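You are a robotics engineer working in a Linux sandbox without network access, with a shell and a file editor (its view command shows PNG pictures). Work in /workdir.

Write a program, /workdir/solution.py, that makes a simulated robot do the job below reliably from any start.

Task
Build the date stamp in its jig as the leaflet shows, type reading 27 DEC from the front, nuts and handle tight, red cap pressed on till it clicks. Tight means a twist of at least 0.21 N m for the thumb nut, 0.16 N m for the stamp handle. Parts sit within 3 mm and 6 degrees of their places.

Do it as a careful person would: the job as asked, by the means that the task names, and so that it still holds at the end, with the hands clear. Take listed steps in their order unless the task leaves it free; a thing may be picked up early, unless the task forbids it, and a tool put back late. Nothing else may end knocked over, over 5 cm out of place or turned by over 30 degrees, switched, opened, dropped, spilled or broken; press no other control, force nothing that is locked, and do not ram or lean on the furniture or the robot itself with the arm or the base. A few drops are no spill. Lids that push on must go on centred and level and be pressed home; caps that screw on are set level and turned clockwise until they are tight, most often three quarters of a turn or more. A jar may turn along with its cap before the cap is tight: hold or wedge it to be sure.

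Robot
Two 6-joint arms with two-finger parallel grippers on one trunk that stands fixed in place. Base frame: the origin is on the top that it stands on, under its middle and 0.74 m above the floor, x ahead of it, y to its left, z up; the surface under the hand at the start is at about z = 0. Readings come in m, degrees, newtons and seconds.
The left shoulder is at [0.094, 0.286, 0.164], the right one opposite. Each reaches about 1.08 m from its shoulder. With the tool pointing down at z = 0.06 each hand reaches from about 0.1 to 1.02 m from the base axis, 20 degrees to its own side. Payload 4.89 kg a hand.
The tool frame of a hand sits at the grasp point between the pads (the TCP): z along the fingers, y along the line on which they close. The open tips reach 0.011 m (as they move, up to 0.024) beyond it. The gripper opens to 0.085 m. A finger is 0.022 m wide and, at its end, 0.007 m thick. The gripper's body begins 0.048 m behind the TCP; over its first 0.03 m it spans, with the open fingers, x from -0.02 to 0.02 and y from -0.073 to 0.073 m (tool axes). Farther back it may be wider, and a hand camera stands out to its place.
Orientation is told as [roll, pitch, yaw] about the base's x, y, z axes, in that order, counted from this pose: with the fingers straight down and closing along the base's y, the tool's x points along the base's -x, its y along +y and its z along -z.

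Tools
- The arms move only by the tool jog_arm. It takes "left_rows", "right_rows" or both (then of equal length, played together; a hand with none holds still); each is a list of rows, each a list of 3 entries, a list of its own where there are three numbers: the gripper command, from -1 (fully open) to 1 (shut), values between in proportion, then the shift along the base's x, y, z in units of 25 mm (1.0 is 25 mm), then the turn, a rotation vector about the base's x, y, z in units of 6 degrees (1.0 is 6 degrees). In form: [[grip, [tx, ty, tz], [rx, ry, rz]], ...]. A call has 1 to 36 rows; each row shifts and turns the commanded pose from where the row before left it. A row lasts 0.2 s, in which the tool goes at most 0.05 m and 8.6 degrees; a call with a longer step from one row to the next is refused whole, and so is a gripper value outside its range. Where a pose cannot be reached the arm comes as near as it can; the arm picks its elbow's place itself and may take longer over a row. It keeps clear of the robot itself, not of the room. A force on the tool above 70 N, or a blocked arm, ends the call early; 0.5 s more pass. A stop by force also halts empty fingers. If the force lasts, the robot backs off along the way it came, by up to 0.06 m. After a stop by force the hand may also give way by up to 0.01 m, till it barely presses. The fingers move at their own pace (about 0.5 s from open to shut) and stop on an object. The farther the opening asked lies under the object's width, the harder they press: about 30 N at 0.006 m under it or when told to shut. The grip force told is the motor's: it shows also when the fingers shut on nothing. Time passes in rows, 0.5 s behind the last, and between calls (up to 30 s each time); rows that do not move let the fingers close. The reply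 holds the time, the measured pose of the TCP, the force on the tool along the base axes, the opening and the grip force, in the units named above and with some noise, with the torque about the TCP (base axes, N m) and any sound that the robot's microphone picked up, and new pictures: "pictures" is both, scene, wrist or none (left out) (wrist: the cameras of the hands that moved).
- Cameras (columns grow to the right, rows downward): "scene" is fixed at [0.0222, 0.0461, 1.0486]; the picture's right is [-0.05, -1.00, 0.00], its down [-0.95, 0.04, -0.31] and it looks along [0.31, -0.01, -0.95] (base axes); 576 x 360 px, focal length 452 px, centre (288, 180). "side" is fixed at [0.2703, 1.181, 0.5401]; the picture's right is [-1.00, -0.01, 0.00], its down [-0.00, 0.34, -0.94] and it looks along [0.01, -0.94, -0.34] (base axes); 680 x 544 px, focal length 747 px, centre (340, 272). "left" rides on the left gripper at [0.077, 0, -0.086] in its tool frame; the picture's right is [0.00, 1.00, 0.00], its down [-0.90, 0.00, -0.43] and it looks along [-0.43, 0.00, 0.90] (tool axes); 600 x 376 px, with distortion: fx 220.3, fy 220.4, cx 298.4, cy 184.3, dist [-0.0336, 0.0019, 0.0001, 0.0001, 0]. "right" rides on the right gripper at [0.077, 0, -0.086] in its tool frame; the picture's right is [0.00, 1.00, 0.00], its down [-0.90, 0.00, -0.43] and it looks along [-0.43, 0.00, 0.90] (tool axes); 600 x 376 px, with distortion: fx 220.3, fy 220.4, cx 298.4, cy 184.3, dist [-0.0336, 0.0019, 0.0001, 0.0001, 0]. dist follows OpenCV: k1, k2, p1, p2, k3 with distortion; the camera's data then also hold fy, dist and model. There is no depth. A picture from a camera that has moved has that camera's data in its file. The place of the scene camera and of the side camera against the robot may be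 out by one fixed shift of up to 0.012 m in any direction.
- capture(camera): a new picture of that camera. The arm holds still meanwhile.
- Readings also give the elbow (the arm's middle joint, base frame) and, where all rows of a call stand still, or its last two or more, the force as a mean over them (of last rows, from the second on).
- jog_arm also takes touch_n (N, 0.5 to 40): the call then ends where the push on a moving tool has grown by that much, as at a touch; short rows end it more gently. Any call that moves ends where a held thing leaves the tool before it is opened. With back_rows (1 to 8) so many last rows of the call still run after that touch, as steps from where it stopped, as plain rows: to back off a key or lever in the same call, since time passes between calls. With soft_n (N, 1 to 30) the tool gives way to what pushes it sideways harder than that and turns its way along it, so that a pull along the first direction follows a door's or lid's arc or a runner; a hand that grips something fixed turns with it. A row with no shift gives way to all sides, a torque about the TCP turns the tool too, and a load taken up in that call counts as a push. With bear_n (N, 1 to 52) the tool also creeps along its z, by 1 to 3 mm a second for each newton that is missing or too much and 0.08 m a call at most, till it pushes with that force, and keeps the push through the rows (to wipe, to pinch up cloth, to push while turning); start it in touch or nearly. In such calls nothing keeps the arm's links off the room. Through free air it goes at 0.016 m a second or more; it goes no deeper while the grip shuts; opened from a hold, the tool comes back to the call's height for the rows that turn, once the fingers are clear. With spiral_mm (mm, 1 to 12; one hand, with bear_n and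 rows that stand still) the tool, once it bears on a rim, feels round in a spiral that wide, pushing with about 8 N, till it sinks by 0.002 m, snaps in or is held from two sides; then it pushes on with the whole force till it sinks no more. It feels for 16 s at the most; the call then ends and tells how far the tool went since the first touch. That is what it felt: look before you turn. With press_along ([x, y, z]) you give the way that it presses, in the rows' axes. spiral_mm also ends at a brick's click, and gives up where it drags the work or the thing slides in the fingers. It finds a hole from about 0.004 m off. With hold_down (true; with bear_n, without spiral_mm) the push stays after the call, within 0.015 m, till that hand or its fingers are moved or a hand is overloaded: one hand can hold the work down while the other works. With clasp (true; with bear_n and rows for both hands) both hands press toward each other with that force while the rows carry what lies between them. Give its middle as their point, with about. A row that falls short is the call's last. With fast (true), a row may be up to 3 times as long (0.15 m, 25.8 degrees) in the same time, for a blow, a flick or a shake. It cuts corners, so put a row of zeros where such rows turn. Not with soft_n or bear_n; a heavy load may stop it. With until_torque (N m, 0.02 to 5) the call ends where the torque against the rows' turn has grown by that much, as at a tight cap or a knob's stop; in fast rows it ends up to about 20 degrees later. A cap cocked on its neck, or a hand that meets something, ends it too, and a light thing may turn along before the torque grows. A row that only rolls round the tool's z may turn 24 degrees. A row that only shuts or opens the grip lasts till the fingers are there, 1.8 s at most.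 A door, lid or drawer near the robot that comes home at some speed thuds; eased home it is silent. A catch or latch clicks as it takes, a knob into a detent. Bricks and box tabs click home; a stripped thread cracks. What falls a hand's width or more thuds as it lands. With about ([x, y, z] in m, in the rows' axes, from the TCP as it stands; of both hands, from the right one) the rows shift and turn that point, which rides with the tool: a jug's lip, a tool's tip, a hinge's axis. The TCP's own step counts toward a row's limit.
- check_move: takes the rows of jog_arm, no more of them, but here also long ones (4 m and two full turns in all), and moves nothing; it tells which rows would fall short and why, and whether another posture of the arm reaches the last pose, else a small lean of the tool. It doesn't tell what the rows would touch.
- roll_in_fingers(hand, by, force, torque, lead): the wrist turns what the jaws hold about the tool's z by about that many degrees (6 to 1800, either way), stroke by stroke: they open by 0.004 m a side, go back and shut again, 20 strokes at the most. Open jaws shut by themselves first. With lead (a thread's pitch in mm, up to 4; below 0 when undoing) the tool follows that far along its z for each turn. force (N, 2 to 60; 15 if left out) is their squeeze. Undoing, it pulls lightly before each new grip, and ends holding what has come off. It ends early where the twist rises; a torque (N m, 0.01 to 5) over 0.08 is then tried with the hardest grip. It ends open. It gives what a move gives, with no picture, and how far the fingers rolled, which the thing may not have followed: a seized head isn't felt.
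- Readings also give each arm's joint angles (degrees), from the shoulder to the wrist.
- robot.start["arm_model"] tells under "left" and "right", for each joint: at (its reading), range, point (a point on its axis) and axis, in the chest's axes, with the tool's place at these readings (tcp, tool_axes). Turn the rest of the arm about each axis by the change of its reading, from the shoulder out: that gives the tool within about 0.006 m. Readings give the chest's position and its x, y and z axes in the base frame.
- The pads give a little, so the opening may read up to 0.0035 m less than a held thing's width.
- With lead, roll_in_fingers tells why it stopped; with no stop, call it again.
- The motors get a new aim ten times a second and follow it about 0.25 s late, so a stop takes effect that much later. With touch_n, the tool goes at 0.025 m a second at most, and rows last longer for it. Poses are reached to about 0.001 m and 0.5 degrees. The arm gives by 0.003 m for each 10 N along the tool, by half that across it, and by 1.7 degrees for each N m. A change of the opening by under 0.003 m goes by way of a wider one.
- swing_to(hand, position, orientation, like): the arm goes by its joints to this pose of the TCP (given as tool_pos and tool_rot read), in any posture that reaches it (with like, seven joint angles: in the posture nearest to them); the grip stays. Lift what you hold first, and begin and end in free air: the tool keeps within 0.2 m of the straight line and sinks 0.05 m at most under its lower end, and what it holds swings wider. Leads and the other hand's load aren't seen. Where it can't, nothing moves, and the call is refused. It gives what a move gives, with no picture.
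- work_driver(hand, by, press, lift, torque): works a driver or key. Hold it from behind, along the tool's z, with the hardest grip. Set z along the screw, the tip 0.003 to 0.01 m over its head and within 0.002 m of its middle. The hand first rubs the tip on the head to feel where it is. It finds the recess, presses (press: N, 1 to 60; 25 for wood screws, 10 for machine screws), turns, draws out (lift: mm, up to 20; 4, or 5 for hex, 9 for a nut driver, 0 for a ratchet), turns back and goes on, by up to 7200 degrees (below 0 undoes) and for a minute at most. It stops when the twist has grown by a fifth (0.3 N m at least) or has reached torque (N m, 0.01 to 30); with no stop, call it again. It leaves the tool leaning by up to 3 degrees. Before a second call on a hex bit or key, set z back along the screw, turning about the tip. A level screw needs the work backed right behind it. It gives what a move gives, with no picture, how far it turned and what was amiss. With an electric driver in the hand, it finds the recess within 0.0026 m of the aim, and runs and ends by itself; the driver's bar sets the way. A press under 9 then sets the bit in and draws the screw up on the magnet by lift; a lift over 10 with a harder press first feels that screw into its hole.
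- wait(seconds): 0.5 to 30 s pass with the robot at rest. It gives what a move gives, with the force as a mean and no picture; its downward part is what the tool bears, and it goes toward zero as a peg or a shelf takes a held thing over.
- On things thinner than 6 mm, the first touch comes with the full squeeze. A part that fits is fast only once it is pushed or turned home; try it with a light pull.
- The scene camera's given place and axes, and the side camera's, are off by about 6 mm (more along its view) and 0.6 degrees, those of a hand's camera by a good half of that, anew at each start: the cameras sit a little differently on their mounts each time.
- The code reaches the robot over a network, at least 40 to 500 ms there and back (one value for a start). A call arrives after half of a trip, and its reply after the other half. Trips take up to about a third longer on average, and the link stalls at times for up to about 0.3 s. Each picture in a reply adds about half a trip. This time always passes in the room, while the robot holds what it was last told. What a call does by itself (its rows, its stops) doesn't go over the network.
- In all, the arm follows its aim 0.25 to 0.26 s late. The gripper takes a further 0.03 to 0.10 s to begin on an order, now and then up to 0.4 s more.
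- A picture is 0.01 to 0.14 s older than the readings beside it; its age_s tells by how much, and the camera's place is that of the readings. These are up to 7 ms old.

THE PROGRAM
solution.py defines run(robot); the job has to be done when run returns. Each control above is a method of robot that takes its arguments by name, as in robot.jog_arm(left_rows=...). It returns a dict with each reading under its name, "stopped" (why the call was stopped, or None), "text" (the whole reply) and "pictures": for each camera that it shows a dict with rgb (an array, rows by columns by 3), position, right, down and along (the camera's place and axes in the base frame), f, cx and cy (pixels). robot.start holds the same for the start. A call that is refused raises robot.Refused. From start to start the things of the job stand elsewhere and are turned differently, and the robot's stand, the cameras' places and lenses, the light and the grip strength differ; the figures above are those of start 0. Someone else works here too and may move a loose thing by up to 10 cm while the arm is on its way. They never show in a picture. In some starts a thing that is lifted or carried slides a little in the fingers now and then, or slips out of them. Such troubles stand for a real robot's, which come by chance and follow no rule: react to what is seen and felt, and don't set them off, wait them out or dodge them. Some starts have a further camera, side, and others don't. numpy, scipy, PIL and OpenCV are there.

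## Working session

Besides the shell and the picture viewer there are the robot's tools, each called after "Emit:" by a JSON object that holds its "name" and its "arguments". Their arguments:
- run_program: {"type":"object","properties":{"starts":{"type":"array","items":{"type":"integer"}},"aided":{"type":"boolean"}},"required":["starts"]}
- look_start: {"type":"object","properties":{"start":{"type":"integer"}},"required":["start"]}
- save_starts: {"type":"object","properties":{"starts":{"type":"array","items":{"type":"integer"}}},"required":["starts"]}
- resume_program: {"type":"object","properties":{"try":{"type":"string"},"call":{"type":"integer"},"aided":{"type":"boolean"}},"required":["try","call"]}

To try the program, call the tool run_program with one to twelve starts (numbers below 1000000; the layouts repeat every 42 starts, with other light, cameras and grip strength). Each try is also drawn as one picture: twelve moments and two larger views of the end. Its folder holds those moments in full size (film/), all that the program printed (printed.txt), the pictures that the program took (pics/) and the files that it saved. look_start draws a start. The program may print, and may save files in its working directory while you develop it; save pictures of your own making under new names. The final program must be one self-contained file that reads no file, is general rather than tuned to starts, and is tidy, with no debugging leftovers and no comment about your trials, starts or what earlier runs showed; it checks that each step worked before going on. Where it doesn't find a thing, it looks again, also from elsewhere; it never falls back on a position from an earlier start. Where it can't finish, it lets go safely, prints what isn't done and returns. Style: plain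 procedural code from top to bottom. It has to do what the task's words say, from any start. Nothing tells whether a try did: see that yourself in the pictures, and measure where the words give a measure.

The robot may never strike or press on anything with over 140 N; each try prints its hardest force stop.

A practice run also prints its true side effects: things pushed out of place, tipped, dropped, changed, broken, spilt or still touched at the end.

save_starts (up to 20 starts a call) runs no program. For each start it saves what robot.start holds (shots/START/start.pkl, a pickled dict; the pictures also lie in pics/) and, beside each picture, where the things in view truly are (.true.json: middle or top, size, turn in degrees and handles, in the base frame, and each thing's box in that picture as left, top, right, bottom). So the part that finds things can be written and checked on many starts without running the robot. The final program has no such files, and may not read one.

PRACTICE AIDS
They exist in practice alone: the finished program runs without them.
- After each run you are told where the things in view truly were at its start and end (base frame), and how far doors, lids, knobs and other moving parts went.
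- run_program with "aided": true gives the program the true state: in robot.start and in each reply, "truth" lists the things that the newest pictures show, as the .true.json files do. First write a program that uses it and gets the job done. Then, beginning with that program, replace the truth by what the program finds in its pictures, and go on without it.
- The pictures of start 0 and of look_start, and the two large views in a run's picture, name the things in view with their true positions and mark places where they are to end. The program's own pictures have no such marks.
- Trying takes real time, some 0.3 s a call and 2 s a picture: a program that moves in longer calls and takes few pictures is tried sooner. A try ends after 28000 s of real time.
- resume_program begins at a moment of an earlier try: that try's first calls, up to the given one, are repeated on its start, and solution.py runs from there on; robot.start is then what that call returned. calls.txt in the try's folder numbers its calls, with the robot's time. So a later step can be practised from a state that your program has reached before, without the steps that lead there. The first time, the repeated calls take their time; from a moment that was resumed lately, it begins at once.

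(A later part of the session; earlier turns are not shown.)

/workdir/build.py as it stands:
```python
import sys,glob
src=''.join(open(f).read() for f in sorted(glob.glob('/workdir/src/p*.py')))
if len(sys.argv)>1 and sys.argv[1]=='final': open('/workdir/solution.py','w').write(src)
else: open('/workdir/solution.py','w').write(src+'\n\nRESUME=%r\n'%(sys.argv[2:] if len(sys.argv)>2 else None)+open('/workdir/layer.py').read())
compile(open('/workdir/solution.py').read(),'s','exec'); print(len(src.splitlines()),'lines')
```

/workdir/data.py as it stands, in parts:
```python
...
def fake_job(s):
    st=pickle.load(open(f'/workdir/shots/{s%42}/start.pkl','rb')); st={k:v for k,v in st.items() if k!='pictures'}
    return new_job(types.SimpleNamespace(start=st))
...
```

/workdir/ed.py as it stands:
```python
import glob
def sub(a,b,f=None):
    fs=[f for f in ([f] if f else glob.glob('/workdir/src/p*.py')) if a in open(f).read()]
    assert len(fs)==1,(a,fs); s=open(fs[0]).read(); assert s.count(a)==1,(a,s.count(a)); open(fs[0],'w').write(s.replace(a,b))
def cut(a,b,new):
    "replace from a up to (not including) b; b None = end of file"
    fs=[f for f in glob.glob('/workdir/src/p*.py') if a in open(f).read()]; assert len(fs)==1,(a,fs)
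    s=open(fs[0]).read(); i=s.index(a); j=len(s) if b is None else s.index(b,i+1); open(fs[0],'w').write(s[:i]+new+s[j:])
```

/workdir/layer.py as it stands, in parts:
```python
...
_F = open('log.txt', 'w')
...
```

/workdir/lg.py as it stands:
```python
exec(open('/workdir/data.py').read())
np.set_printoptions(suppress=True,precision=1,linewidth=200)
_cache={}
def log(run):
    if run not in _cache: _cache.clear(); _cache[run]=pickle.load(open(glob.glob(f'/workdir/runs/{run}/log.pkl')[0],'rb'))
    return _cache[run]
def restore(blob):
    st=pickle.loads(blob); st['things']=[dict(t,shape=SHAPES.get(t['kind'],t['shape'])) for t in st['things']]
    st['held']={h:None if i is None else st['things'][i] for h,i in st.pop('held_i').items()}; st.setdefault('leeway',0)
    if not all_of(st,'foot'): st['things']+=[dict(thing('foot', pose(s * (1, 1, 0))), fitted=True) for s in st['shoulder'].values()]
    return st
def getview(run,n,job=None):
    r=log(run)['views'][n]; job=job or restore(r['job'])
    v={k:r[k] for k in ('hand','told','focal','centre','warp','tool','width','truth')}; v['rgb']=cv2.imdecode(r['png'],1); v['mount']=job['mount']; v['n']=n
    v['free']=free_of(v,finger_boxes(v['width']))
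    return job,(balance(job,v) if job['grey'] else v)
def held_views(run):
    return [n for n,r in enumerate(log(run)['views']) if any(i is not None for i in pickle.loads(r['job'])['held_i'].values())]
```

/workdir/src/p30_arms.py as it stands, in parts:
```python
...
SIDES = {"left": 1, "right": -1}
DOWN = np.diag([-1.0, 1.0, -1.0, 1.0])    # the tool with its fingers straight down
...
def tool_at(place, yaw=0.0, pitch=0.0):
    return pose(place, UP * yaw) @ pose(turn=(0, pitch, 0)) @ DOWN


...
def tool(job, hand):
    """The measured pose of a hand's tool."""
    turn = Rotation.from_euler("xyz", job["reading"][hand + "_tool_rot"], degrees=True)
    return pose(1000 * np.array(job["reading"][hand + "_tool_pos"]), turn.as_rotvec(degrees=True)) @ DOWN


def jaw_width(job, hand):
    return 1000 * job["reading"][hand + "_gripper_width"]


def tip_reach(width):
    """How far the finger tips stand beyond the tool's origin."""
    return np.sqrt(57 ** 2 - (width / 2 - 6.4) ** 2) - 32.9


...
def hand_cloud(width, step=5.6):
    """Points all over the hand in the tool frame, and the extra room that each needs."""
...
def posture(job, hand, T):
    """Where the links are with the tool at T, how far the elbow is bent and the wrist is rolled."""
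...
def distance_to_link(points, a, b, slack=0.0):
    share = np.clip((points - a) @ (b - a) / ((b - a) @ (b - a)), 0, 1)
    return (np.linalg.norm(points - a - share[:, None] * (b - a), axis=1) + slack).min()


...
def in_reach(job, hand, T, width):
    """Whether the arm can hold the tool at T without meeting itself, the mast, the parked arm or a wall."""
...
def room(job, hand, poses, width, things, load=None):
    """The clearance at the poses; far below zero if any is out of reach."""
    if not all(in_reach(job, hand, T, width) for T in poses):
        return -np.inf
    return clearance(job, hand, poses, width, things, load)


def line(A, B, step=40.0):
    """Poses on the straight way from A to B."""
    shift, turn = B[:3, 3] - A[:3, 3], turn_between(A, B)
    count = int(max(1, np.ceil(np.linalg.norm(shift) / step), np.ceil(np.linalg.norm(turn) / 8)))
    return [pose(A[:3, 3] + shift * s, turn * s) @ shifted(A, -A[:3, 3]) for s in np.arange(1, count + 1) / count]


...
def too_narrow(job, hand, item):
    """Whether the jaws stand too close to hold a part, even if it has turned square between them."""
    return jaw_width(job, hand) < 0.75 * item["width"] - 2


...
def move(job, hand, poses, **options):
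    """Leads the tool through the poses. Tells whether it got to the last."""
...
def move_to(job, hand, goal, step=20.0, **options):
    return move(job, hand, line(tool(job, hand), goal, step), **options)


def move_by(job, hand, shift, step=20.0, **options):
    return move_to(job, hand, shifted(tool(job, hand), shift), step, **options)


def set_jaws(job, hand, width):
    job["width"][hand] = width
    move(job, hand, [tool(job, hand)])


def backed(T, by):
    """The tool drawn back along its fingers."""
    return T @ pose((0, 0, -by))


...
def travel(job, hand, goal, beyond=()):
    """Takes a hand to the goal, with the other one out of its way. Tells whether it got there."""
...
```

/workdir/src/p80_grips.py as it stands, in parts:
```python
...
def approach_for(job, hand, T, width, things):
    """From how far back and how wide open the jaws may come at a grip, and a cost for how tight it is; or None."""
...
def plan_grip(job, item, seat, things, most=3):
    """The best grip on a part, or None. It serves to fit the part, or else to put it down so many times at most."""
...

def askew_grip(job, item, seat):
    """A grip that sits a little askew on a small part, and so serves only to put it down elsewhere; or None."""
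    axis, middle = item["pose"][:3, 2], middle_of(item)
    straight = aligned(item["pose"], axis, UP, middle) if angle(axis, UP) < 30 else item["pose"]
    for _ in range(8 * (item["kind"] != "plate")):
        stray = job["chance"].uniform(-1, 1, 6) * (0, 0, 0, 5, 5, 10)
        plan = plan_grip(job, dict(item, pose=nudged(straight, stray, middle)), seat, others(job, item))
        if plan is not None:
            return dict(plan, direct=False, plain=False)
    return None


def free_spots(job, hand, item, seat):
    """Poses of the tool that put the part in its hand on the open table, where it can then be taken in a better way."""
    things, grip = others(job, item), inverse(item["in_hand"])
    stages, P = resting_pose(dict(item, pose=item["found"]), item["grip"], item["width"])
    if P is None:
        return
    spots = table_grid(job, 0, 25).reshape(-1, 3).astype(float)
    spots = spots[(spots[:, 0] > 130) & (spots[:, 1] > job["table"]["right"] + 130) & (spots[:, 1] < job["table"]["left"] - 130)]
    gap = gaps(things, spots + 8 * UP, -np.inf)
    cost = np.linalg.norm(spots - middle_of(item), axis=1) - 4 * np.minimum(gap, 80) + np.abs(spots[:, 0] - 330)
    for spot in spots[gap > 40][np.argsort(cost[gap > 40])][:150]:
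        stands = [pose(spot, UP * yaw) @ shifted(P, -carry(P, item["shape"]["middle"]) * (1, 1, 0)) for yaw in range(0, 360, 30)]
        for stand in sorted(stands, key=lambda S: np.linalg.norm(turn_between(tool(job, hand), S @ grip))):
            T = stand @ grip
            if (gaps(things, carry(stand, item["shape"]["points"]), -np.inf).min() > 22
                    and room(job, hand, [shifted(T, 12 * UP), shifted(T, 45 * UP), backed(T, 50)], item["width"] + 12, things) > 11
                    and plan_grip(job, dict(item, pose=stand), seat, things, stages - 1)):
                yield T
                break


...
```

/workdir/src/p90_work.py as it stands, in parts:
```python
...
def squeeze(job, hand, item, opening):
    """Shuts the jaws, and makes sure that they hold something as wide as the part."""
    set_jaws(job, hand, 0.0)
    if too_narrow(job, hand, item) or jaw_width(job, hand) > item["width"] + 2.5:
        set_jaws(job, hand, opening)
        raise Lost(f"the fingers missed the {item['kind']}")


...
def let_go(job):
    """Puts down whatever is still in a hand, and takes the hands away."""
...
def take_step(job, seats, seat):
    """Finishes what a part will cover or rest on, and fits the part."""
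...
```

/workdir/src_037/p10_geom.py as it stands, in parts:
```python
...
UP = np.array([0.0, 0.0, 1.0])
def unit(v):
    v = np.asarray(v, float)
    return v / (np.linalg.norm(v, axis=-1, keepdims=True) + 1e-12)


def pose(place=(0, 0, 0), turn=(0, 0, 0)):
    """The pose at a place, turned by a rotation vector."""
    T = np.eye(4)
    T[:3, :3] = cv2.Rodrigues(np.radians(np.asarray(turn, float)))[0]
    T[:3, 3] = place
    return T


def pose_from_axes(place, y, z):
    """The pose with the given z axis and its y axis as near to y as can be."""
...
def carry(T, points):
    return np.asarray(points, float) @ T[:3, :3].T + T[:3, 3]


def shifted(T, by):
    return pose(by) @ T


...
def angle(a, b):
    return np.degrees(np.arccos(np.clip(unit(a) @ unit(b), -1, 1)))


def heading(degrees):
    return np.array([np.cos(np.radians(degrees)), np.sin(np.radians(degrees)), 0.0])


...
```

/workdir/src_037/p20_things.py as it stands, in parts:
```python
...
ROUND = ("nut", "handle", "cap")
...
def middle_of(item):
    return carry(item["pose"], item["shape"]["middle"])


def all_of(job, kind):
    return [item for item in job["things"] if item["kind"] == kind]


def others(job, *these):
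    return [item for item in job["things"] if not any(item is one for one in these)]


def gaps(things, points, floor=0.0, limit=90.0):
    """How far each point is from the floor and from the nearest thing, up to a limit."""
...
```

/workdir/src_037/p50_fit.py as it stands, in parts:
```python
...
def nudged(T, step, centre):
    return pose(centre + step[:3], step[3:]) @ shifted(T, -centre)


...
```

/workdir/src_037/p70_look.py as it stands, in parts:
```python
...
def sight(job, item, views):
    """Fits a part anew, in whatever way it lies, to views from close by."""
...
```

Emit:
{"name": "run_program", "arguments": {"starts": [254,280,253,255,259,261,264,265], "aided": true}}

```text
start 254: the program ran to its end; ended at 1119 s after 675 calls; force stops 0; side effects: none; picture: runs/039_start254/film.png
truly, at the start (base frame, m): type block letter c middle [0.184, 0.242, 0.026], turned -85.0 degrees; type block seven middle [0.126, 0.11, 0.02], turned 119.0 degrees; type block letter e middle [0.194, 0.128, 0.026], turned -85.0 degrees; type block two middle [0.206, 0.312, 0.02], turned -36.0 degrees; type block letter d middle [0.251, 0.172, 0.026], turned -85.0 degrees; stamp top plate middle [0.334, -0.192, 0.011], turned 107.0 degrees; thumb nut middle [0.16, -0.234, 0.016], turned -85.0 degrees; thumb nut middle [0.165, -0.292, 0.016], turned -85.0 degrees; stamp handle middle [0.171, -0.352, 0.045], turned -85.0 degrees; date stamp leaflet middle [0.501, -0.327, 0.133], turned -91.0 degrees; green staff t-shirt middle [0.457, 0.093, 0.044]; type block five middle [0.254, 0.134, 0.026], turned -85.0 degrees; type block letter n middle [0.247, 0.209, 0.026], turned -85.0 degrees; type case middle [0.219, 0.188, 0.013], turned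 -85.0 degrees; type block one middle [0.191, 0.166, 0.026], turned -85.0 degrees
truly, at the end (base frame, m): type block letter c middle [0.21, -0.108, 0.034], turned -90.0 degrees; type block seven middle [0.21, -0.027, 0.034], turned -90.0 degrees; type block letter e middle [0.21, -0.084, 0.034], turned -90.0 degrees; type block two middle [0.209, -0.002, 0.034], turned -90.0 degrees; type block letter d middle [0.21, -0.06, 0.034], turned -90.0 degrees; stamp top plate middle [0.209, -0.055, 0.064], turned -90.0 degrees; thumb nut middle [0.21, 0.027, 0.069], turned 93.0 degrees; thumb nut middle [0.21, -0.137, 0.069], turned -77.0 degrees; stamp handle middle [0.209, -0.055, 0.099], turned -46.0 degrees; red handle cap middle [0.209, -0.055, 0.136], turned -15.0 degrees; light switch rocker middle [0.636, 0.4, 0.453], turned to 7.0 degrees (shut -7.0, open 7.0); date stamp leaflet middle [0.501, -0.327, 0.133], turned -91.0 degrees; stamp parts board middle [0.198, -0.319, 0.011], turned -85.0 degrees; type block letter n middle [0.247, 0.209, 0.026], turned -85.0 degrees; type case middle [0.218, 0.188, 0.013], turned -85.0 degrees; type block five middle [0.253, 0.134, 0.026], turned -85.0 degrees
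truly, parts that move: light switch rocker turns from -7 (shut) to 7 (open) degrees: 7 at the start, 7 to 7 on the way, 7 at the end
type block 2: fitted
type block 7: fitted
type block D: fitted
type block E: fitted
type block C: fitted
top plate: fitted
left thumb nut: fitted
right thumb nut: fitted
handle: fitted
red cap: fitted

start 280: the program ran to its end; ended at 1558 s after 1167 calls; force stops 0; side effects: none; picture: runs/039_start280/film.png
truly, at the start (base frame, m): type block letter c middle [0.18, 0.247, 0.026], turned -90.0 degrees; type block seven middle [0.272, 0.303, 0.02], turned 53.0 degrees; type block letter e middle [0.18, 0.133, 0.026], turned -90.0 degrees; type block two middle [0.333, 0.187, 0.02], turned -69.0 degrees; type block letter d middle [0.24, 0.171, 0.026], turned -90.0 degrees; stamp top plate middle [0.287, -0.018, 0.011], turned 88.0 degrees; thumb nut middle [0.161, -0.239, 0.016], turned -154.0 degrees; thumb nut middle [0.168, -0.298, 0.016], turned 58.0 degrees; stamp handle middle [0.18, -0.365, 0.045], turned -90.0 degrees; red handle cap middle [0.17, -0.461, 0.012], turned -66.0 degrees; green staff t-shirt middle [0.457, 0.093, 0.044]; date stamp leaflet middle [0.471, -0.296, 0.133], turned -87.0 degrees; type block five middle [0.24, 0.133, 0.026], turned -90.0 degrees; type block letter n middle [0.24, 0.209, 0.026], turned -90.0 degrees; type case middle [0.21, 0.19, 0.013], turned -90.0 degrees; type block one middle [0.18, 0.171, 0.026], turned -90.0 degrees
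truly, at the end (base frame, m): type block letter c middle [0.211, -0.109, 0.034], turned -90.0 degrees; type block seven middle [0.21, -0.026, 0.034], turned -90.0 degrees; type block letter e middle [0.21, -0.084, 0.034], turned -90.0 degrees; type block two middle [0.21, -0.002, 0.034], turned -90.0 degrees; type block letter d middle [0.21, -0.06, 0.034], turned -90.0 degrees; stamp top plate middle [0.21, -0.056, 0.064], turned 90.0 degrees; thumb nut middle [0.21, 0.026, 0.069], turned 84.0 degrees; thumb nut middle [0.21, -0.138, 0.069], turned 79.0 degrees; stamp handle middle [0.21, -0.056, 0.099], turned 119.0 degrees; red handle cap middle [0.145, -0.484, 0.008], turned -26.0 degrees; date stamp leaflet middle [0.471, -0.296, 0.133], turned -87.0 degrees; stamp parts board middle [0.21, -0.334, 0.011], turned -90.0 degrees; type block letter n middle [0.24, 0.209, 0.026], turned -90.0 degrees; type case middle [0.209, 0.19, 0.013], turned -90.0 degrees
truly, parts that move: door lever turns from 0 (shut) to 40 (open) degrees: -0 at the start, -0 to -0 on the way, -0 at the end
type block 2: fitted
type block 7: fitted
type block D: fitted
type block E: fitted
type block C: fitted
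top plate: fitted
left thumb nut: fitted
right thumb nut: fitted
handle: fitted
red cap: the cap slipped out of the fingers; looking again
red cap: no hand gets at the cap; looking again
red cap: no hand gets at the cap; looking again
red cap: no hand gets at the cap; looking again
red cap: no hand gets at the cap; looking again
red cap: no hand gets at the cap; looking again
red cap: no hand gets at the cap; looking again
red cap: no hand gets at the cap; looking again
red cap: no hand gets at the cap; looking again
red cap: no hand gets at the cap; looking again
red cap: no hand gets at the cap; looking again
red cap: no hand gets at the cap; looking again
red cap: no hand gets at the cap; looking again
red cap: no hand gets at the cap; looking again
red cap: no hand gets at the cap; looking again
red cap: no hand gets at the cap; looking again
Stopped: the red cap would not go to its place. Not done: red cap.

start 253: the program ran to its end; ended at 919 s after 645 calls; force stops 0; side effects: none; picture: runs/039_start253/film.png
truly, at the start (base frame, m): type block letter c middle [0.296, 0.344, 0.026], turned -88.0 degrees; type block seven middle [0.208, 0.185, 0.02], turned -9.0 degrees; type block letter e middle [0.3, 0.23, 0.026], turned -88.0 degrees; type block two middle [0.364, 0.385, 0.02], turned -77.0 degrees; type block letter d middle [0.359, 0.27, 0.026], turned -88.0 degrees; stamp top plate middle [0.405, -0.057, 0.011], turned -81.0 degrees; thumb nut middle [0.267, -0.118, 0.016], turned -30.0 degrees; thumb nut middle [0.278, -0.201, 0.016], turned -90.0 degrees; stamp handle middle [0.278, -0.261, 0.045], turned -90.0 degrees; red handle cap middle [0.235, -0.414, 0.008], turned -63.0 degrees; date stamp leaflet middle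 [0.582, -0.268, 0.133], turned -96.0 degrees; green staff t-shirt middle [0.557, 0.193, 0.044]; door lever middle [0.776, 0.862, 0.281], turned to -0.0 degrees (shut 0.0, open 40.0); type block letter n middle [0.357, 0.308, 0.026], turned -88.0 degrees; stamp frame middle [0.31, 0.045, 0.048], turned -90.0 degrees; blue stamp jig middle [0.31, 0.045, 0.014], turned -90.0 degrees
truly, at the end (base frame, m): type block letter c middle [0.311, -0.009, 0.034], turned -90.0 degrees; type block seven middle [0.31, 0.073, 0.034], turned -90.0 degrees; type block letter e middle [0.31, 0.015, 0.034], turned -90.0 degrees; type block two middle [0.31, 0.098, 0.034], turned -90.0 degrees; type block letter d middle [0.31, 0.039, 0.034], turned -90.0 degrees; stamp top plate middle [0.31, 0.044, 0.064], turned -90.0 degrees; thumb nut middle [0.309, 0.127, 0.069], turned -151.0 degrees; thumb nut middle [0.31, -0.037, 0.069], turned 26.0 degrees; stamp handle middle [0.31, 0.044, 0.099], turned 110.0 degrees; red handle cap middle [0.31, 0.044, 0.136], turned -51.0 degrees; type block letter n middle [0.357, 0.308, 0.026], turned -88.0 degrees; date stamp leaflet middle [0.582, -0.268, 0.133], turned -96.0 degrees; type case middle [0.327, 0.288, 0.013], turned -88.0 degrees; type block one middle [0.298, 0.268, 0.026], turned -88.0 degrees; type block five middle [0.359, 0.232, 0.026], turned -88.0 degrees; stamp parts board middle [0.308, -0.231, 0.011], turned -90.0 degrees
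truly, parts that move: door lever turns from 0 (shut) to 40 (open) degrees: -0 at the start, -0 to -0 on the way, -0 at the end
type block 2: fitted
type block 7: fitted
type block D: fitted
type block E: fitted
type block C: fitted
top plate: fitted
left thumb nut: fitted
right thumb nut: fitted
handle: fitted
red cap: fitted

start 255: the program ran to its end; ended at 1069 s after 659 calls; force stops 0; side effects: none; picture: runs/039_start255/film.png
truly, at the start (base frame, m): type block letter c middle [0.315, 0.36, 0.026], turned -93.0 degrees; type block seven middle [0.215, 0.031, 0.02], turned -174.0 degrees; type block letter e middle [0.308, 0.246, 0.026], turned -93.0 degrees; type block two middle [0.21, 0.297, 0.02], turned 8.0 degrees; type block letter d middle [0.322, 0.195, 0.02], turned 12.0 degrees; stamp top plate middle [0.215, -0.254, 0.011], turned -91.0 degrees; thumb nut middle [0.28, -0.147, 0.016], turned -90.0 degrees; thumb nut middle [0.28, -0.205, 0.016], turned -90.0 degrees; stamp handle middle [0.28, -0.265, 0.045], turned -90.0 degrees; red handle cap middle [0.28, -0.323, 0.016], turned -90.0 degrees; date stamp leaflet middle [0.569, -0.194, 0.133], turned -99.0 degrees; green staff t-shirt middle [0.557, 0.193, 0.044]; type block letter n middle [0.372, 0.319, 0.026], turned -93.0 degrees; type case middle [0.341, 0.301, 0.013], turned -93.0 degrees; type block five middle [0.368, 0.243, 0.026], turned -93.0 degrees; stamp frame middle [0.31, 0.045, 0.048], turned -90.0 degrees
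truly, at the end (base frame, m): type block letter c middle [0.31, -0.007, 0.034], turned -90.0 degrees; type block seven middle [0.309, 0.075, 0.034], turned -90.0 degrees; type block letter e middle [0.31, 0.017, 0.034], turned -90.0 degrees; type block two middle [0.309, 0.099, 0.034], turned -90.0 degrees; type block letter d middle [0.309, 0.041, 0.034], turned -90.0 degrees; stamp top plate middle [0.309, 0.046, 0.064], turned -90.0 degrees; thumb nut middle [0.309, 0.128, 0.069], turned 128.0 degrees; thumb nut middle [0.31, -0.036, 0.069], turned -48.0 degrees; stamp handle middle [0.309, 0.046, 0.099], turned 160.0 degrees; red handle cap middle [0.309, 0.046, 0.136], turned -19.0 degrees; type block letter n middle [0.372, 0.319, 0.026], turned -93.0 degrees; type block one middle [0.31, 0.284, 0.026], turned -93.0 degrees; type case middle [0.341, 0.302, 0.013], turned -93.0 degrees; date stamp leaflet middle [0.569, -0.194, 0.133], turned -99.0 degrees; type block five middle [0.368, 0.243, 0.026], turned -93.0 degrees; stamp parts board middle [0.31, -0.235, 0.011], turned -90.0 degrees
type block 2: fitted
type block 7: fitted
type block D: fitted
type block E: fitted
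type block C: fitted
top plate: fitted
left thumb nut: fitted
right thumb nut: fitted
handle: fitted
red cap: fitted

start 259: the program ran to its end; ended at 927 s after 584 calls; force stops 0; side effects: none; picture: runs/039_start259/film.png
truly, at the start (base frame, m): type block letter c middle [0.277, 0.358, 0.026], turned -91.0 degrees; type block seven middle [0.421, 0.278, 0.02], turned 128.0 degrees; type block letter e middle [0.276, 0.244, 0.026], turned -91.0 degrees; type block two middle [0.228, 0.046, 0.02], turned -2.0 degrees; type block letter d middle [0.336, 0.281, 0.026], turned -91.0 degrees; stamp top plate middle [0.403, -0.295, 0.016], turned -125.0 degrees; thumb nut middle [0.28, -0.147, 0.016], turned -90.0 degrees; thumb nut middle [0.28, -0.205, 0.016], turned -90.0 degrees; stamp handle middle [0.28, -0.265, 0.045], turned -90.0 degrees; red handle cap middle [0.252, -0.448, 0.008], turned -95.0 degrees; date stamp leaflet middle [0.592, -0.258, 0.133], turned -92.0 degrees; green staff t-shirt middle [0.557, 0.193, 0.044]; stamp frame middle [0.31, 0.045, 0.048], turned -90.0 degrees; door lever middle [0.776, 0.861, 0.281], turned to -0.0 degrees (shut 0.0, open 40.0); blue stamp jig middle [0.31, 0.045, 0.014], turned -90.0 degrees; stamp parts board middle [0.31, -0.235, 0.011], turned -90.0 degrees
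truly, at the end (base frame, m): type block letter c middle [0.309, -0.009, 0.034], turned -90.0 degrees; type block seven middle [0.309, 0.074, 0.034], turned -90.0 degrees; type block letter e middle [0.309, 0.016, 0.034], turned -90.0 degrees; type block two middle [0.309, 0.098, 0.034], turned -90.0 degrees; type block letter d middle [0.309, 0.039, 0.034], turned -90.0 degrees; stamp top plate middle [0.309, 0.045, 0.064], turned -90.0 degrees; thumb nut middle [0.309, 0.127, 0.069], turned 22.0 degrees; thumb nut middle [0.31, -0.037, 0.069], turned -43.0 degrees; stamp handle middle [0.309, 0.045, 0.099], turned 131.0 degrees; red handle cap middle [0.309, 0.045, 0.136], turned -83.0 degrees; type block letter n middle [0.337, 0.319, 0.026], turned -91.0 degrees; date stamp leaflet middle [0.592, -0.258, 0.133], turned -92.0 degrees; type case middle [0.307, 0.301, 0.013], turned -91.0 degrees; type block one middle [0.276, 0.282, 0.026], turned -91.0 degrees; type block five middle [0.336, 0.243, 0.026], turned -91.0 degrees; stamp parts board middle [0.31, -0.235, 0.011], turned -90.0 degrees
truly, parts that move: door lever turns from 0 (shut) to 40 (open) degrees: -0 at the start, -0 to -0 on the way, -0 at the end
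type block 2: fitted
type block 7: fitted
type block D: fitted
type block E: fitted
type block C: fitted
top plate: fitted
left thumb nut: fitted
right thumb nut: fitted
handle: fitted
red cap: fitted

start 261: the program ran to its end; ended at 1144 s after 645 calls; force stops 0; side effects: none; picture: runs/039_start261/film.png
truly, at the start (base frame, m): type block letter c middle [0.354, 0.331, 0.026], turned -88.0 degrees; type block seven middle [0.419, 0.414, 0.02], turned 39.0 degrees; type block letter e middle [0.358, 0.217, 0.026], turned -88.0 degrees; type block two middle [0.279, 0.371, 0.02], turned 89.0 degrees; type block letter d middle [0.416, 0.257, 0.026], turned -88.0 degrees; stamp top plate middle [0.438, -0.227, 0.022], turned -44.0 degrees; thumb nut middle [0.33, -0.147, 0.016], turned -90.0 degrees; thumb nut middle [0.33, -0.205, 0.016], turned -90.0 degrees; stamp handle middle [0.33, -0.265, 0.045], turned -90.0 degrees; red handle cap middle [0.31, -0.339, 0.016], turned -62.0 degrees; date stamp leaflet middle [0.646, -0.221, 0.133], turned -88.0 degrees; type block letter n middle [0.415, 0.295, 0.026], turned -88.0 degrees; stamp frame middle [0.36, 0.045, 0.048], turned -90.0 degrees; green staff t-shirt middle [0.607, 0.193, 0.044]; blue stamp jig middle [0.36, 0.045, 0.014], turned -90.0 degrees; type case middle [0.386, 0.275, 0.013], turned -88.0 degrees
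truly, at the end (base frame, m): type block letter c middle [0.361, -0.008, 0.034], turned -90.0 degrees; type block seven middle [0.36, 0.074, 0.034], turned -90.0 degrees; type block letter e middle [0.36, 0.016, 0.034], turned -90.0 degrees; type block two middle [0.36, 0.098, 0.034], turned -90.0 degrees; type block letter d middle [0.36, 0.039, 0.034], turned -90.0 degrees; stamp top plate middle [0.36, 0.045, 0.064], turned 90.0 degrees; thumb nut middle [0.36, 0.127, 0.069], turned 1.0 degrees; thumb nut middle [0.36, -0.037, 0.069], turned -175.0 degrees; stamp handle middle [0.36, 0.045, 0.099], turned 129.0 degrees; red handle cap middle [0.36, 0.045, 0.136], turned -57.0 degrees; type block letter n middle [0.415, 0.295, 0.026], turned -88.0 degrees; type block one middle [0.356, 0.255, 0.026], turned -88.0 degrees; type case middle [0.385, 0.275, 0.013], turned -88.0 degrees; stamp parts board middle [0.36, -0.235, 0.011], turned -90.0 degrees; type block five middle [0.417, 0.219, 0.026], turned -88.0 degrees; date stamp leaflet middle [0.646, -0.221, 0.133], turned -88.0 degrees
type block 2: fitted
type block 7: fitted
type block D: fitted
type block E: fitted
type block C: fitted
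top plate: fitted
left thumb nut: fitted
right thumb nut: fitted
handle: fitted
red cap: fitted

start 264: the program ran to its end; ended at 1018 s after 672 calls; force stops 0; side effects: none; picture: runs/039_start264/film.png
truly, at the start (base frame, m): type block letter c middle [0.236, 0.308, 0.026], turned -77.0 degrees; type block seven middle [0.354, 0.066, 0.02], turned 21.0 degrees; type block letter e middle [0.261, 0.197, 0.026], turned -77.0 degrees; type block two middle [0.351, 0.11, 0.02], turned 89.0 degrees; type block letter d middle [0.311, 0.247, 0.026], turned -77.0 degrees; stamp top plate middle [0.336, -0.225, 0.017], turned -54.0 degrees; thumb nut middle [0.213, -0.204, 0.016], turned -145.0 degrees; thumb nut middle [0.23, -0.255, 0.016], turned -90.0 degrees; stamp handle middle [0.23, -0.315, 0.045], turned -90.0 degrees; red handle cap middle [0.23, -0.373, 0.016], turned -90.0 degrees; green staff t-shirt middle [0.507, 0.143, 0.044]; date stamp leaflet middle [0.531, -0.284, 0.133], turned -93.0 degrees; type block letter n middle [0.302, 0.284, 0.026], turned -77.0 degrees; type block five middle [0.319, 0.21, 0.026], turned -77.0 degrees; type case middle [0.277, 0.259, 0.013], turned -77.0 degrees; type block one middle [0.252, 0.234, 0.026], turned -77.0 degrees
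truly, at the end (base frame, m): type block letter c middle [0.261, -0.059, 0.034], turned -90.0 degrees; type block seven middle [0.26, 0.023, 0.034], turned -90.0 degrees; type block letter e middle [0.26, -0.035, 0.034], turned -90.0 degrees; type block two middle [0.26, 0.048, 0.034], turned -90.0 degrees; type block letter d middle [0.261, -0.01, 0.034], turned -90.0 degrees; stamp top plate middle [0.261, -0.005, 0.064], turned 90.0 degrees; thumb nut middle [0.26, 0.076, 0.069], turned 4.0 degrees; thumb nut middle [0.261, -0.088, 0.069], turned -70.0 degrees; stamp handle middle [0.261, -0.005, 0.099], turned 71.0 degrees; red handle cap middle [0.261, -0.005, 0.136], turned 115.0 degrees; date stamp leaflet middle [0.531, -0.284, 0.133], turned -93.0 degrees; type block letter n middle [0.302, 0.284, 0.026], turned -77.0 degrees; stamp parts board middle [0.26, -0.285, 0.011], turned -90.0 degrees; type case middle [0.277, 0.259, 0.013], turned -77.0 degrees; type block five middle [0.319, 0.21, 0.026], turned -77.0 degrees; type block one middle [0.252, 0.234, 0.026], turned -77.0 degrees
type block 2: fitted
type block 7: fitted
type block D: fitted
type block E: fitted
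type block C: fitted
top plate: fitted
left thumb nut: fitted
right thumb nut: fitted
handle: fitted
red cap: fitted

start 265: the program ran to its end; ended at 1169 s after 726 calls; force stops 0; side effects: none; picture: runs/039_start265/film.png
truly, at the start (base frame, m): type block letter c middle [0.265, 0.27, 0.026], turned -67.0 degrees; type block seven middle [0.44, 0.099, 0.02], turned 53.0 degrees; type block letter e middle [0.31, 0.165, 0.026], turned -67.0 degrees; type block two middle [0.407, 0.007, 0.02], turned 103.0 degrees; type block letter d middle [0.35, 0.224, 0.026], turned -67.0 degrees; stamp top plate middle [0.422, -0.333, 0.011], turned -80.0 degrees; thumb nut middle [0.28, -0.247, 0.016], turned -90.0 degrees; thumb nut middle [0.284, -0.314, 0.016], turned 119.0 degrees; stamp handle middle [0.28, -0.365, 0.045], turned -90.0 degrees; red handle cap middle [0.316, -0.506, 0.008], turned -114.0 degrees; date stamp leaflet middle [0.604, -0.278, 0.133], turned -89.0 degrees; green staff t-shirt middle [0.557, 0.093, 0.044]; type block five middle [0.365, 0.189, 0.026], turned -67.0 degrees; type block letter n middle [0.335, 0.259, 0.026], turned -67.0 degrees; type case middle [0.315, 0.23, 0.013], turned -67.0 degrees; type block one middle [0.295, 0.2, 0.026], turned -67.0 degrees
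truly, at the end (base frame, m): type block letter c middle [0.311, -0.108, 0.034], turned -90.0 degrees; type block seven middle [0.31, -0.026, 0.034], turned -90.0 degrees; type block letter e middle [0.311, -0.084, 0.034], turned -90.0 degrees; type block two middle [0.311, -0.001, 0.034], turned -90.0 degrees; type block letter d middle [0.311, -0.059, 0.034], turned -90.0 degrees; stamp top plate middle [0.311, -0.054, 0.064], turned 90.0 degrees; thumb nut middle [0.31, 0.028, 0.069], turned -14.0 degrees; thumb nut middle [0.311, -0.136, 0.069], turned 63.0 degrees; stamp handle middle [0.311, -0.054, 0.099], turned -154.0 degrees; red handle cap middle [0.311, -0.054, 0.136], turned -48.0 degrees; date stamp leaflet middle [0.604, -0.278, 0.133], turned -89.0 degrees; type block letter n middle [0.335, 0.259, 0.026], turned -67.0 degrees; stamp parts board middle [0.311, -0.337, 0.011], turned -90.0 degrees; type case middle [0.315, 0.23, 0.013], turned -67.0 degrees; type block five middle [0.365, 0.189, 0.026], turned -67.0 degrees; type block one middle [0.295, 0.2, 0.026], turned -67.0 degrees
type block 2: fitted
type block 7: fitted
type block D: fitted
type block E: fitted
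type block C: fitted
top plate: fitted
left thumb nut: fitted
right thumb nut: fitted
handle: the handle slipped out of the fingers; looking again
handle: fitted
red cap: fitted
```

```bash
cd /workdir; awk '/install red cap/{c++} c>=1' runs/039_start280/log.txt | cut -c1-200 | grep -v "\]        [a-z]" | head -48
```

```text
[707 1039s] == install red cap
[707 1039s]  plan cpu 0.9 None
[713 1046s]  sight v[116, 117] cap at [ 170.5 -460.4   12.6] tilt 21 s0.81  ERR [0.5 0.6 0.6] tilt 20 cpu 0.1
[713 1046s]  plan cpu 1.1 None
[713 1046s]  plan cpu 0.8 None
[713 1046s]  plan cpu 0.7 right direct=False plain=False w31 open49 cost12.9 lean 46 roll 12 grip [ 7.  -5.9 29.8]
[717 1052s]  confirm cap at [ 170.5 -460.4   12.5] tilt 21 s0.83  ERR [0.5 0.6 0.5] tilt 20
[723 1060s]   settle n4 [ 0.   0.6 -0.5] [-0.1 -0.1 -0.3]
[724 1061s]  grasp width 25.1 in_hand [-16.1   0.   30.8]
[725 1061s]    stop jog_arm {'touch_n': 12} stopped in row 6 (right hand): the force on the tool changed by as much as  heard None F [-0.6, 0.0, -0.4] Tz 0.05 z 55.9  
[732 1068s]    stop jog_arm {} None heard None F [0.0, -0.5, -0.8] Tz -0.04 z 224.3 OOR 
[738 1072s] search_near cpu 0 [ 170.5 -459.3   30.7] ['cap at [ 145.2 -484.2    7.5] tilt 180 s0.84']
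[738 1072s]  plan cpu 0.7 None
[744 1078s]  sight v[122, 123] cap at [ 145.2 -484.     7.5] tilt 180 s0.81  ERR [ 0.2 -0.  -0.5] tilt 180 cpu 0.1
[744 1078s]  plan cpu 0.8 None
[744 1078s]  plan cpu 0.8 None
[744 1078s]  plan cpu 0.7 None
[744 1078s]  plan cpu 0.9 None
[744 1078s]  plan cpu 0.9 None
[744 1078s]  plan cpu 0.6 None
[744 1078s]  plan cpu 0.9 None
[744 1078s]  plan cpu 0.6 None
[744 1078s]  plan cpu 0.6 None
[744 1078s]  plan cpu 0.6 None
[744 1078s] grasp raised no hand gets at the cap
[761 1098s]    route left [435.  310.8 337. ] None cpu 0.0
[778 1111s]    route right [ 435.  -306.6  324.9] None cpu 0.0
[778 1111s] survey cpu 6 {'left': 558, 'right': -684, 'back': 592} views 134
[778 1111s]  plan cpu 0.7 None
[784 1123s]  sight v[134, 135] cap at [ 145.3 -484.1    7.5] tilt 180 s0.81  ERR [ 0.3 -0.1 -0.5] tilt 180 cpu 0.1
[784 1123s]  plan cpu 0.8 None
[784 1123s]  plan cpu 0.8 None
[784 1123s]  plan cpu 0.8 None
[784 1123s]  plan cpu 0.7 None
[784 1123s]  plan cpu 0.7 None
[784 1123s]  plan cpu 0.6 None
[784 1123s]  plan cpu 0.6 None
[784 1123s]  plan cpu 0.6 None
[784 1123s]  plan cpu 0.6 None
[784 1123s]  plan cpu 0.5 None
[784 1123s] grasp raised no hand gets at the cap
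[793 1136s] search_near cpu 0 [ 145.3 -484.1    7.5] ['cap at [ 145.3 -484.5    7.5] tilt 180 s0.85']
[793 1136s]  plan cpu 0.8 None
[799 1143s]  sight v[139, 140] cap at [ 145.  -484.     7.5] tilt 180 s0.80  ERR [ 0.  -0.  -0.5] tilt 180 cpu 0.1
[799 1143s]  plan cpu 0.7 None
[799 1143s]  plan cpu 0.7 None
[799 1143s]  plan cpu 0.5 None
[799 1143s]  plan cpu 0.7 None
```

```bash
cd /workdir; cat > t44.py <<'EOF'
exec(open('/workdir/lg.py').read())
run='038_start238'
job,v=getview(run,136); V=[getview(run,k,job)[1] for k in (135,136)]
job['parked']=fake_job(0)['parked']
it=all_of(job,'cap')[0]; sight(job,it,V); th=others(job,it)
it['pose']=pose_from_axes(it['pose'][:3,3],(0,1,0),it['pose'][:3,2])
job['leeway']=8
for skew in (0,6,12):
  for depth in (4,2.2):
    o=[]
    for spin in range(40,125,5):
        for lean in range(20,58,4):
            ok=[]
            for sg in (1,-1) if skew else (1,):
              for flip in (0,180):
                T=backed(it['pose']@pose((0,0,6.5))@pose(turn=UP*(spin-90))@pose(turn=(sg*skew,0,0))@pose(turn=(0,lean,0))@pose(turn=UP*flip)@DOWN@pose((0,0,depth)),tip_reach(31.4))
                if in_reach(job,'right',T,39):
                    a=approach_for(job,'right',T,31.4,th)
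                    if a: o.append((spin,lean,sg,flip,a['hover'],round(a['opening']-31.4)))
    print(skew,depth,len(o),o[:14])
EOF
python3 t44.py
```

```text
0 4 0 []
0 2.2 0 []
6 4 0 []
6 2.2 0 []
12 4 0 []
12 2.2 0 []
```

```bash
cd /workdir; cat >> t44.py <<'EOF'
print(it['pose'], job['table'], [(t['kind'],middle_of(t)) for t in th if np.linalg.norm(middle_of(t)-middle_of(it))<400])
def why(T,w=31.4):
    arm=posture(job,'right',T); ch=arm['chain']; c,e=hand_cloud(round(w+8),22); p=carry(T,c)
    cl,ex=hand_cloud(round(w+12)); P=carry(T,cl)+2*UP
    return 'pan %.0f bend %.0f roll %.0f wall %.0f %.0f self %s floor %.1f'%(arm['pan'],arm['bend'],arm['roll'],p[:,1].min()+684,ch[2:,1].min()+684,[round(distance_to_link(p,ch[k],ch[k+1],2*e)) for k in range(3)],(P[:,2]-ex).min())+' '+' '.join('%s %.1f'%(t['kind'],(gaps([t],P,-np.inf)-ex).min()) for t in th if t['kind'] in('board','leaflet'))
for skew in (0,-12):
  for spin in (45,60,75,90,105):
    for lean in (35,45,55):
        T=backed(it['pose']@pose((0,0,6.5))@pose(turn=UP*(spin-90))@pose(turn=(skew,0,0))@pose(turn=(0,lean,0))@DOWN@pose((0,0,4)),tip_reach(31.4))
        print(skew,spin,lean,why(T))
EOF
sed -i 's/for skew in (0,6,12):/for skew in ():/' t44.py; python3 t44.py
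```

```text
[[   1.    -0.    -0.   170.8]
 [  -0.     0.9   -0.4 -457. ]
 [   0.     0.4    0.9    6.2]
 [   0.     0.     0.     1. ]] {'left': 561.0, 'right': -684.0, 'back': np.float64(591.5930951560623)} [('foot', array([  60.1, -420. ,  115. ])), ('block', array([209.2, -84.3,  34. ])), ('block', array([ 209. , -108.3,   34. ])), ('board', array([ 209.6, -335.1,   10.5])), ('leaflet', array([ 472.6, -300.9,  132.5])), ('nut', array([ 209.5, -136.1,   69.5]))]
0 45 35 pan -72 bend 148 roll 28 wall 20 45 self [98, 105, 123] floor -4.1 board 2.5 leaflet 82.0
0 45 45 pan -68 bend 143 roll 24 wall 9 28 self [99, 133, 142] floor -4.8 board 1.8 leaflet 82.0
0 45 55 pan -65 bend 138 roll 21 wall 5 0 self [101, 152, 154] floor -17.9 board 1.5 leaflet 80.6
0 60 35 pan -65 bend 148 roll 37 wall 44 74 self [105, 113, 124] floor -5.2 board 4.3 leaflet 82.0
0 60 45 pan -60 bend 143 roll 32 wall 40 49 self [106, 138, 140] floor -6.0 board 3.5 leaflet 74.0
0 60 55 pan -56 bend 139 roll 28 wall 40 27 self [107, 154, 155] floor -9.4 board 3.0 leaflet 53.6
0 75 35 pan -59 bend 150 roll 46 wall 75 101 self [107, 119, 123] floor -5.5 board 5.7 leaflet 82.0
0 75 45 pan -53 bend 145 roll 40 wall 77 78 self [108, 136, 139] floor -6.4 board 4.7 leaflet 59.3
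0 75 55 pan -48 bend 140 roll 34 wall 83 63 self [109, 151, 154] floor -7.1 board 4.1 leaflet 27.6
0 90 35 pan -53 bend 152 roll 56 wall 108 128 self [100, 116, 121] floor -4.9 board 6.6 leaflet 82.0
0 90 45 pan -46 bend 147 roll 48 wall 118 112 self [101, 131, 139] floor -6.1 board 5.5 leaflet 57.9
0 90 55 pan -40 bend 143 roll 41 wall 131 103 self [103, 145, 153] floor -6.9 board 4.6 leaflet 21.8
0 105 35 pan -49 bend 155 roll 66 wall 142 157 self [94, 108, 119] floor -3.7 board 6.9 leaflet 82.0
0 105 45 pan -40 bend 151 roll 57 wall 149 147 self [95, 126, 137] floor -4.9 board 5.7 leaflet 66.7
0 105 55 pan -33 bend 147 roll 49 wall 158 144 self [96, 139, 154] floor -5.9 board 4.6 leaflet 31.8
-12 45 35 pan -63 bend 147 roll 16 wall 47 75 self [99, 106, 117] floor 1.5 board -2.1 leaflet 82.0
-12 45 45 pan -61 bend 143 roll 13 wall 32 40 self [101, 132, 140] floor 0.8 board -2.8 leaflet 76.3
-12 45 55 pan -59 bend 138 roll 10 wall 22 12 self [102, 158, 160] floor -13.4 board -3.2 leaflet 64.8
-12 60 35 pan -57 bend 149 roll 25 wall 78 99 self [106, 106, 129] floor 0.4 board -0.4 leaflet 82.0
-12 60 45 pan -54 bend 144 roll 21 wall 69 69 self [107, 132, 148] floor -0.5 board -1.3 leaflet 57.5
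-12 60 55 pan -51 bend 139 roll 17 wall 63 45 self [108, 157, 165] floor -4.9 board -1.8 leaflet 33.5
-12 75 35 pan -52 bend 151 roll 35 wall 114 127 self [107, 105, 130] floor 0.1 board 0.9 leaflet 82.0
-12 75 45 pan -47 bend 146 roll 29 wall 111 103 self [108, 129, 147] floor -0.9 board -0.1 leaflet 52.1
-12 75 55 pan -43 bend 142 roll 23 wall 111 84 self [109, 153, 161] floor -1.7 board -0.8 leaflet 17.8
-12 90 35 pan -47 bend 154 roll 45 wall 145 158 self [100, 104, 122] floor 0.6 board 1.8 leaflet 82.0
-12 90 45 pan -40 bend 150 roll 37 wall 147 139 self [101, 124, 143] floor -0.6 board 0.6 leaflet 60.1
-12 90 55 pan -36 bend 145 roll 30 wall 149 126 self [102, 146, 158] floor -1.5 board -0.3 leaflet 23.6
-12 105 35 pan -44 bend 158 roll 57 wall 158 188 self [94, 103, 110] floor 1.9 board 2.1 leaflet 82.0
-12 105 45 pan -35 bend 154 roll 47 wall 162 174 self [95, 119, 134] floor 0.5 board 0.8 leaflet 76.7
-12 105 55 pan -29 bend 149 roll 38 wall 165 166 self [96, 137, 154] floor -0.5 board -0.2 leaflet 39.6
```

```bash
cd /workdir; cat > exp10.py <<'EOF'
job['width'] = {h: jaw_width(job, h) for h in SIDES}
def truth(name, near):
    for cam in ('right', 'left', 'scene'):
        r = job['robot'].capture(camera=cam); t = r['truth']; t = t['things'] if isinstance(t, dict) else t
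        out = [x for x in t if name in x['name'] and np.linalg.norm(np.array(x['centre']) * 1000 - near) < 90]
        if out: x = min(out, key=lambda x: np.linalg.norm(np.array(x['centre']) * 1000 - near)); return np.array(x['centre']) * 1000, x.get('tilt')
def trial(hand, it, top, way, leans, force, far=50):
    set_jaws(job, hand, 0); job['leeway'] = 8
    tipc = hand_cloud(0)[0]; tipc = tipc[tipc[:, 2] > tip_reach(0) - 0.1]
    for lean, head, yaw in product(leans, range(-180, 180, 10), range(0, 360, 90)):
        T = pose(turn=UP * head) @ pose(turn=(0, lean, 0)) @ tool_at((0, 0, 0), yaw)
        c = carry(T, tipc); low = c[c[:, 2] < c[:, 2].min() + 0.5].mean(0); T[:3, 3] = top - low
        if room(job, hand, [T, shifted(T, 40 * UP), shifted(T, far * way), shifted(T, far * way + 40 * UP)], 0, others(job, it)) > 2 and travel(job, hand, shifted(T, 40 * UP), [T]): break
    else: print('no pose'); return
    print(it['kind'], 'lean', lean, head, yaw, truth(it['kind'], top))
    move_to(job, hand, shifted(T, 10 * UP), 8); move_by(job, hand, -20 * UP, 2, touch_n=2)
    print(' touch', tool(job, hand)[:3, 3] - T[:3, 3], truth(it['kind'], top))
    H = tool(job, hand)
    move(job, hand, [H] * 3 + line(H, shifted(H, far * way), 2.5), bear_n=force, press_along=[0, 0, -1])
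    print(' moved', tool(job, hand)[:3, 3] - T[:3, 3], job['reading'][hand + '_contact_force'], job['reading']['stopped'])
    move_by(job, hand, 40 * UP, 5); p = truth(it['kind'], top + far * way); print(' ->', p)
    return p
cap = all_of(job, 'cap')[0]
p = trial('right', cap, carry(cap['pose'], (0, 0, 15)), heading(-50), (35, 45), 4)
if p:
    cap['pose'] = pose(p[0] * (1, 1, 0))
    p = trial('right', cap, carry(cap['pose'], (6, 0, 15)), heading(-10), (35,), 4)
if p:
    cap['pose'] = pose(p[0] * (1, 1, 0))
    p = trial('right', cap, carry(cap['pose'], (0, 0, 15)), heading(-10), (20,), 2)
b = [t for t in all_of(job, 'block') if t['sign'] == '7'][0]
trial('left', b, carry(b['pose'], (0, 0, 40)), heading(0), (35,), 3)
EOF
python3 build.py dev 035_start196 60 exp10.py
```

```text
1943 lines
```

Emit:
{"name": "resume_program", "arguments": {"try": "035_start196", "call": 60, "aided": true}}

```text
start 196: the program ran to its end; ended at 115 s after 35 calls; force stops 0; side effects: none; picture: runs/040_start196/film.png
truly, at the start (base frame, m): type block letter c middle [0.18, 0.247, 0.026], turned -90.0 degrees; type block seven middle [0.272, 0.303, 0.02], turned 53.0 degrees; type block letter e middle [0.18, 0.133, 0.026], turned -90.0 degrees; type block two middle [0.333, 0.187, 0.02], turned -69.0 degrees; type block letter d middle [0.24, 0.171, 0.026], turned -90.0 degrees; stamp top plate middle [0.287, -0.018, 0.011], turned 88.0 degrees; thumb nut middle [0.161, -0.239, 0.016], turned -154.0 degrees; thumb nut middle [0.168, -0.298, 0.016], turned 58.0 degrees; stamp handle middle [0.18, -0.365, 0.045], turned -90.0 degrees; red handle cap middle [0.17, -0.461, 0.012], turned -66.0 degrees; date stamp leaflet middle [0.471,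 -0.296, 0.133], turned -87.0 degrees; green staff t-shirt middle [0.457, 0.093, 0.044]; stamp parts board middle [0.21, -0.335, 0.011], turned -90.0 degrees; type block letter n middle [0.24, 0.209, 0.026], turned -90.0 degrees; stamp frame middle [0.21, -0.055, 0.048], turned -90.0 degrees; type block five middle [0.24, 0.133, 0.026], turned -90.0 degrees
truly, at the end (base frame, m): type block letter c middle [0.18, 0.247, 0.026], turned -90.0 degrees; type block seven middle [0.302, 0.302, 0.012], turned 87.0 degrees; type block letter e middle [0.18, 0.133, 0.026], turned -90.0 degrees; type block two middle [0.333, 0.187, 0.02], turned -69.0 degrees; type block letter d middle [0.24, 0.171, 0.026], turned -90.0 degrees; stamp top plate middle [0.287, -0.018, 0.011], turned 88.0 degrees; thumb nut middle [0.161, -0.239, 0.016], turned -154.0 degrees; thumb nut middle [0.168, -0.298, 0.016], turned 58.0 degrees; stamp handle middle [0.18, -0.365, 0.045], turned -90.0 degrees; red handle cap middle [0.171, -0.461, 0.012], turned -65.0 degrees; type block letter n middle [0.24, 0.209, 0.026], turned -90.0 degrees; type case middle [0.21, 0.19, 0.013], turned -90.0 degrees; type block five middle [0.24, 0.133, 0.026], turned -90.0 degrees; type block one middle [0.18, 0.171, 0.026], turned -90.0 degrees; green staff t-shirt middle [0.457, 0.093, 0.044]; date stamp leaflet middle [0.471, -0.296, 0.133], turned -87.0 degrees
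cap lean 45 -20 0 (array([ 170., -461.,   12.]), 20)
 touch [ 0.1 -0.3  1.6] (array([ 170., -461.,   12.]), 20)
 moved [ 32.1 -38.7 -14. ] [0.5, -0.1, -1.0] None
 -> (array([ 171., -461.,   12.]), 20)
cap lean 35 -10 180 (array([ 171., -461.,   12.]), 20)
 touch [ 0.6 -0.4  5.5] (array([ 170., -461.,   12.]), 20)
 moved [ 50.   -7.9 -11.6] [0.6, 0.3, -0.1] None
 -> (array([ 171., -461.,   12.]), 19)
no pose
block lean 35 -120 0 (array([272., 303.,  20.]), 0)
 touch [ 0.8 -0.9  0.1] (array([272., 303.,  20.]), 0)
 moved [50.5 -1.4 -6.3] [0.2, 0.2, -0.5] None
 -> (array([302., 302.,  12.]), 90)
```

```bash
cd /workdir; cat > e1.py <<'EOF'
from ed import *
cut('def askew_grip(job, item, seat):','def free_spots','''def askew_grip(job, item, seat):
    """A grip that sits a little askew on a small part, and so serves only to put it down elsewhere; or None."""
    axis = item["pose"][:3, 2]
    righting = unit(np.cross(axis, UP)) * min(angle(axis, UP), 6)
    for _ in range(10 * (item["kind"] != "plate")):
        stray = np.concatenate([np.zeros(3), righting + job["chance"].uniform(-1, 1, 3) * (2, 2, 10)])
        plan = plan_grip(job, dict(item, pose=nudged(item["pose"], stray, middle_of(item))), seat, others(job, item))
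        if plan is not None:
            return dict(plan, direct=False, plain=False)
    return None


''')
sub('''    set_jaws(job, hand, 0.0)
    if too_narrow(job, hand, item) or jaw_width(job, hand) > item["width"] + 2.5:
''','''    set_jaws(job, hand, 0.0)
    excess = jaw_width(job, hand) - item["width"]
    if too_narrow(job, hand, item) or excess > 2.5 or item["kind"] in ROUND and excess < -4:
''')
EOF
python3 e1.py; python3 build.py; python3 t42.py; sed -i 's/038_start238/039_start280/; s/getview(run,136)/getview(run,117)/; s/(135,136)/(116,117)/' t42.py; python3 t42.py; grep -h "grasp width" runs/03[589]*/log.txt runs/02[56]*/log.txt | awk '{print int($5+0.5)}' | sort -n | uniq -c | tr '\n' ';'
```

```text
1944 lines
[ 170.6 -459.8   13.1] 0.8244946482859271 [-0.  -0.4  0.9]
right 45 47.4 17.8 lean 50 [ 7.   5.9 29.8] [ 179.3 -469.2   33.5] pan -50 bend 146 roll 45 1.1
None
right 65 49.4 11.6 lean 40 [ 6.3  5.3 28.7] [ 179.3 -466.2   33.2] pan -51 bend 151 roll 46 0.5
right 30 47.4 19.5 lean 45 [ 7.7  2.8 28.7] [ 177.7 -469.8   32.3] pan -62 bend 150 roll 37 0.8
right 45 49.4 15.6 lean 49 [ 6.   5.1 28.5] [ 177.6 -467.6   33. ] pan -52 bend 147 roll 37 0.8
right 45 49.4 15.5 lean 45 [ 3.7  1.3 29.5] [ 174.7 -467.7   33.6] pan -59 bend 150 roll -142 1.7
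right 65 47.4 13.6 lean 47 [ 9.2  7.7 27. ] [ 181.9 -466.3   31.9] pan -47 bend 148 roll -142 3.4
right 30 47.4 20.2 lean 50 [ 9.2  7.7 27. ] [ 183.5 -465.4   31.1] pan -43 bend 146 roll 39 0.9
[ 170.5 -460.4   12.6] 0.8107379560117312 [-0.  -0.4  0.9]
None
right 65 49.4 10.9 lean 44 [ 3.7 -1.3 29.5] [ 174.6 -468.    33.2] pan -58 bend 150 roll 39 0.3
right 65 47.4 11.6 lean 43 [ 6.8 -2.5 27.3] [ 178.8 -466.3   31. ] pan -51 bend 150 roll -141 0.5
right 45 47.4 16.4 lean 51 [ 7.4 -2.7 28.5] [ 178.4 -468.    32.2] pan -49 bend 146 roll 37 4.0
right 65 39.4 16.9 lean 47 [12. -0. 27.] [ 182.  -466.7   31.3] pan -46 bend 148 roll -137 1.8
right 65 47.4 11.6 lean 42 [ 6.8 -2.5 27.3] [ 177.  -468.1   31. ] pan -60 bend 151 roll -145 0.5
right 30 49.4 17.5 lean 45 [ 5.5 -4.6 27.3] [ 177.2 -468.9   30.6] pan -62 bend 150 roll 29 2.9
      4 8;     10 20;    255 24;      6 25;     76 26;     48 27;    162 28;      1 29;      7 31;     67 32;     14 33;     44 34;
```

```bash
cd /workdir; cat > exp11.py <<'EOF'
job['width'] = {h: jaw_width(job, h) for h in SIDES}
job['chance'] = np.random.default_rng(int(_tm.time()))
try: take_step(job, seats, seats[first])
except Stuck as e: print(e)
let_go(job)
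_F.flush(); print(''.join(l[:150] + '\n' * (len(l) > 150) for l in open('log.txt') if any(k in l for k in ('grasp', 'short', 'right direct=False', 'blocked', 'touch_n\': 12'))))
EOF
python3 build.py dev 039_start280 707 exp11.py
```

```text
1944 lines
```

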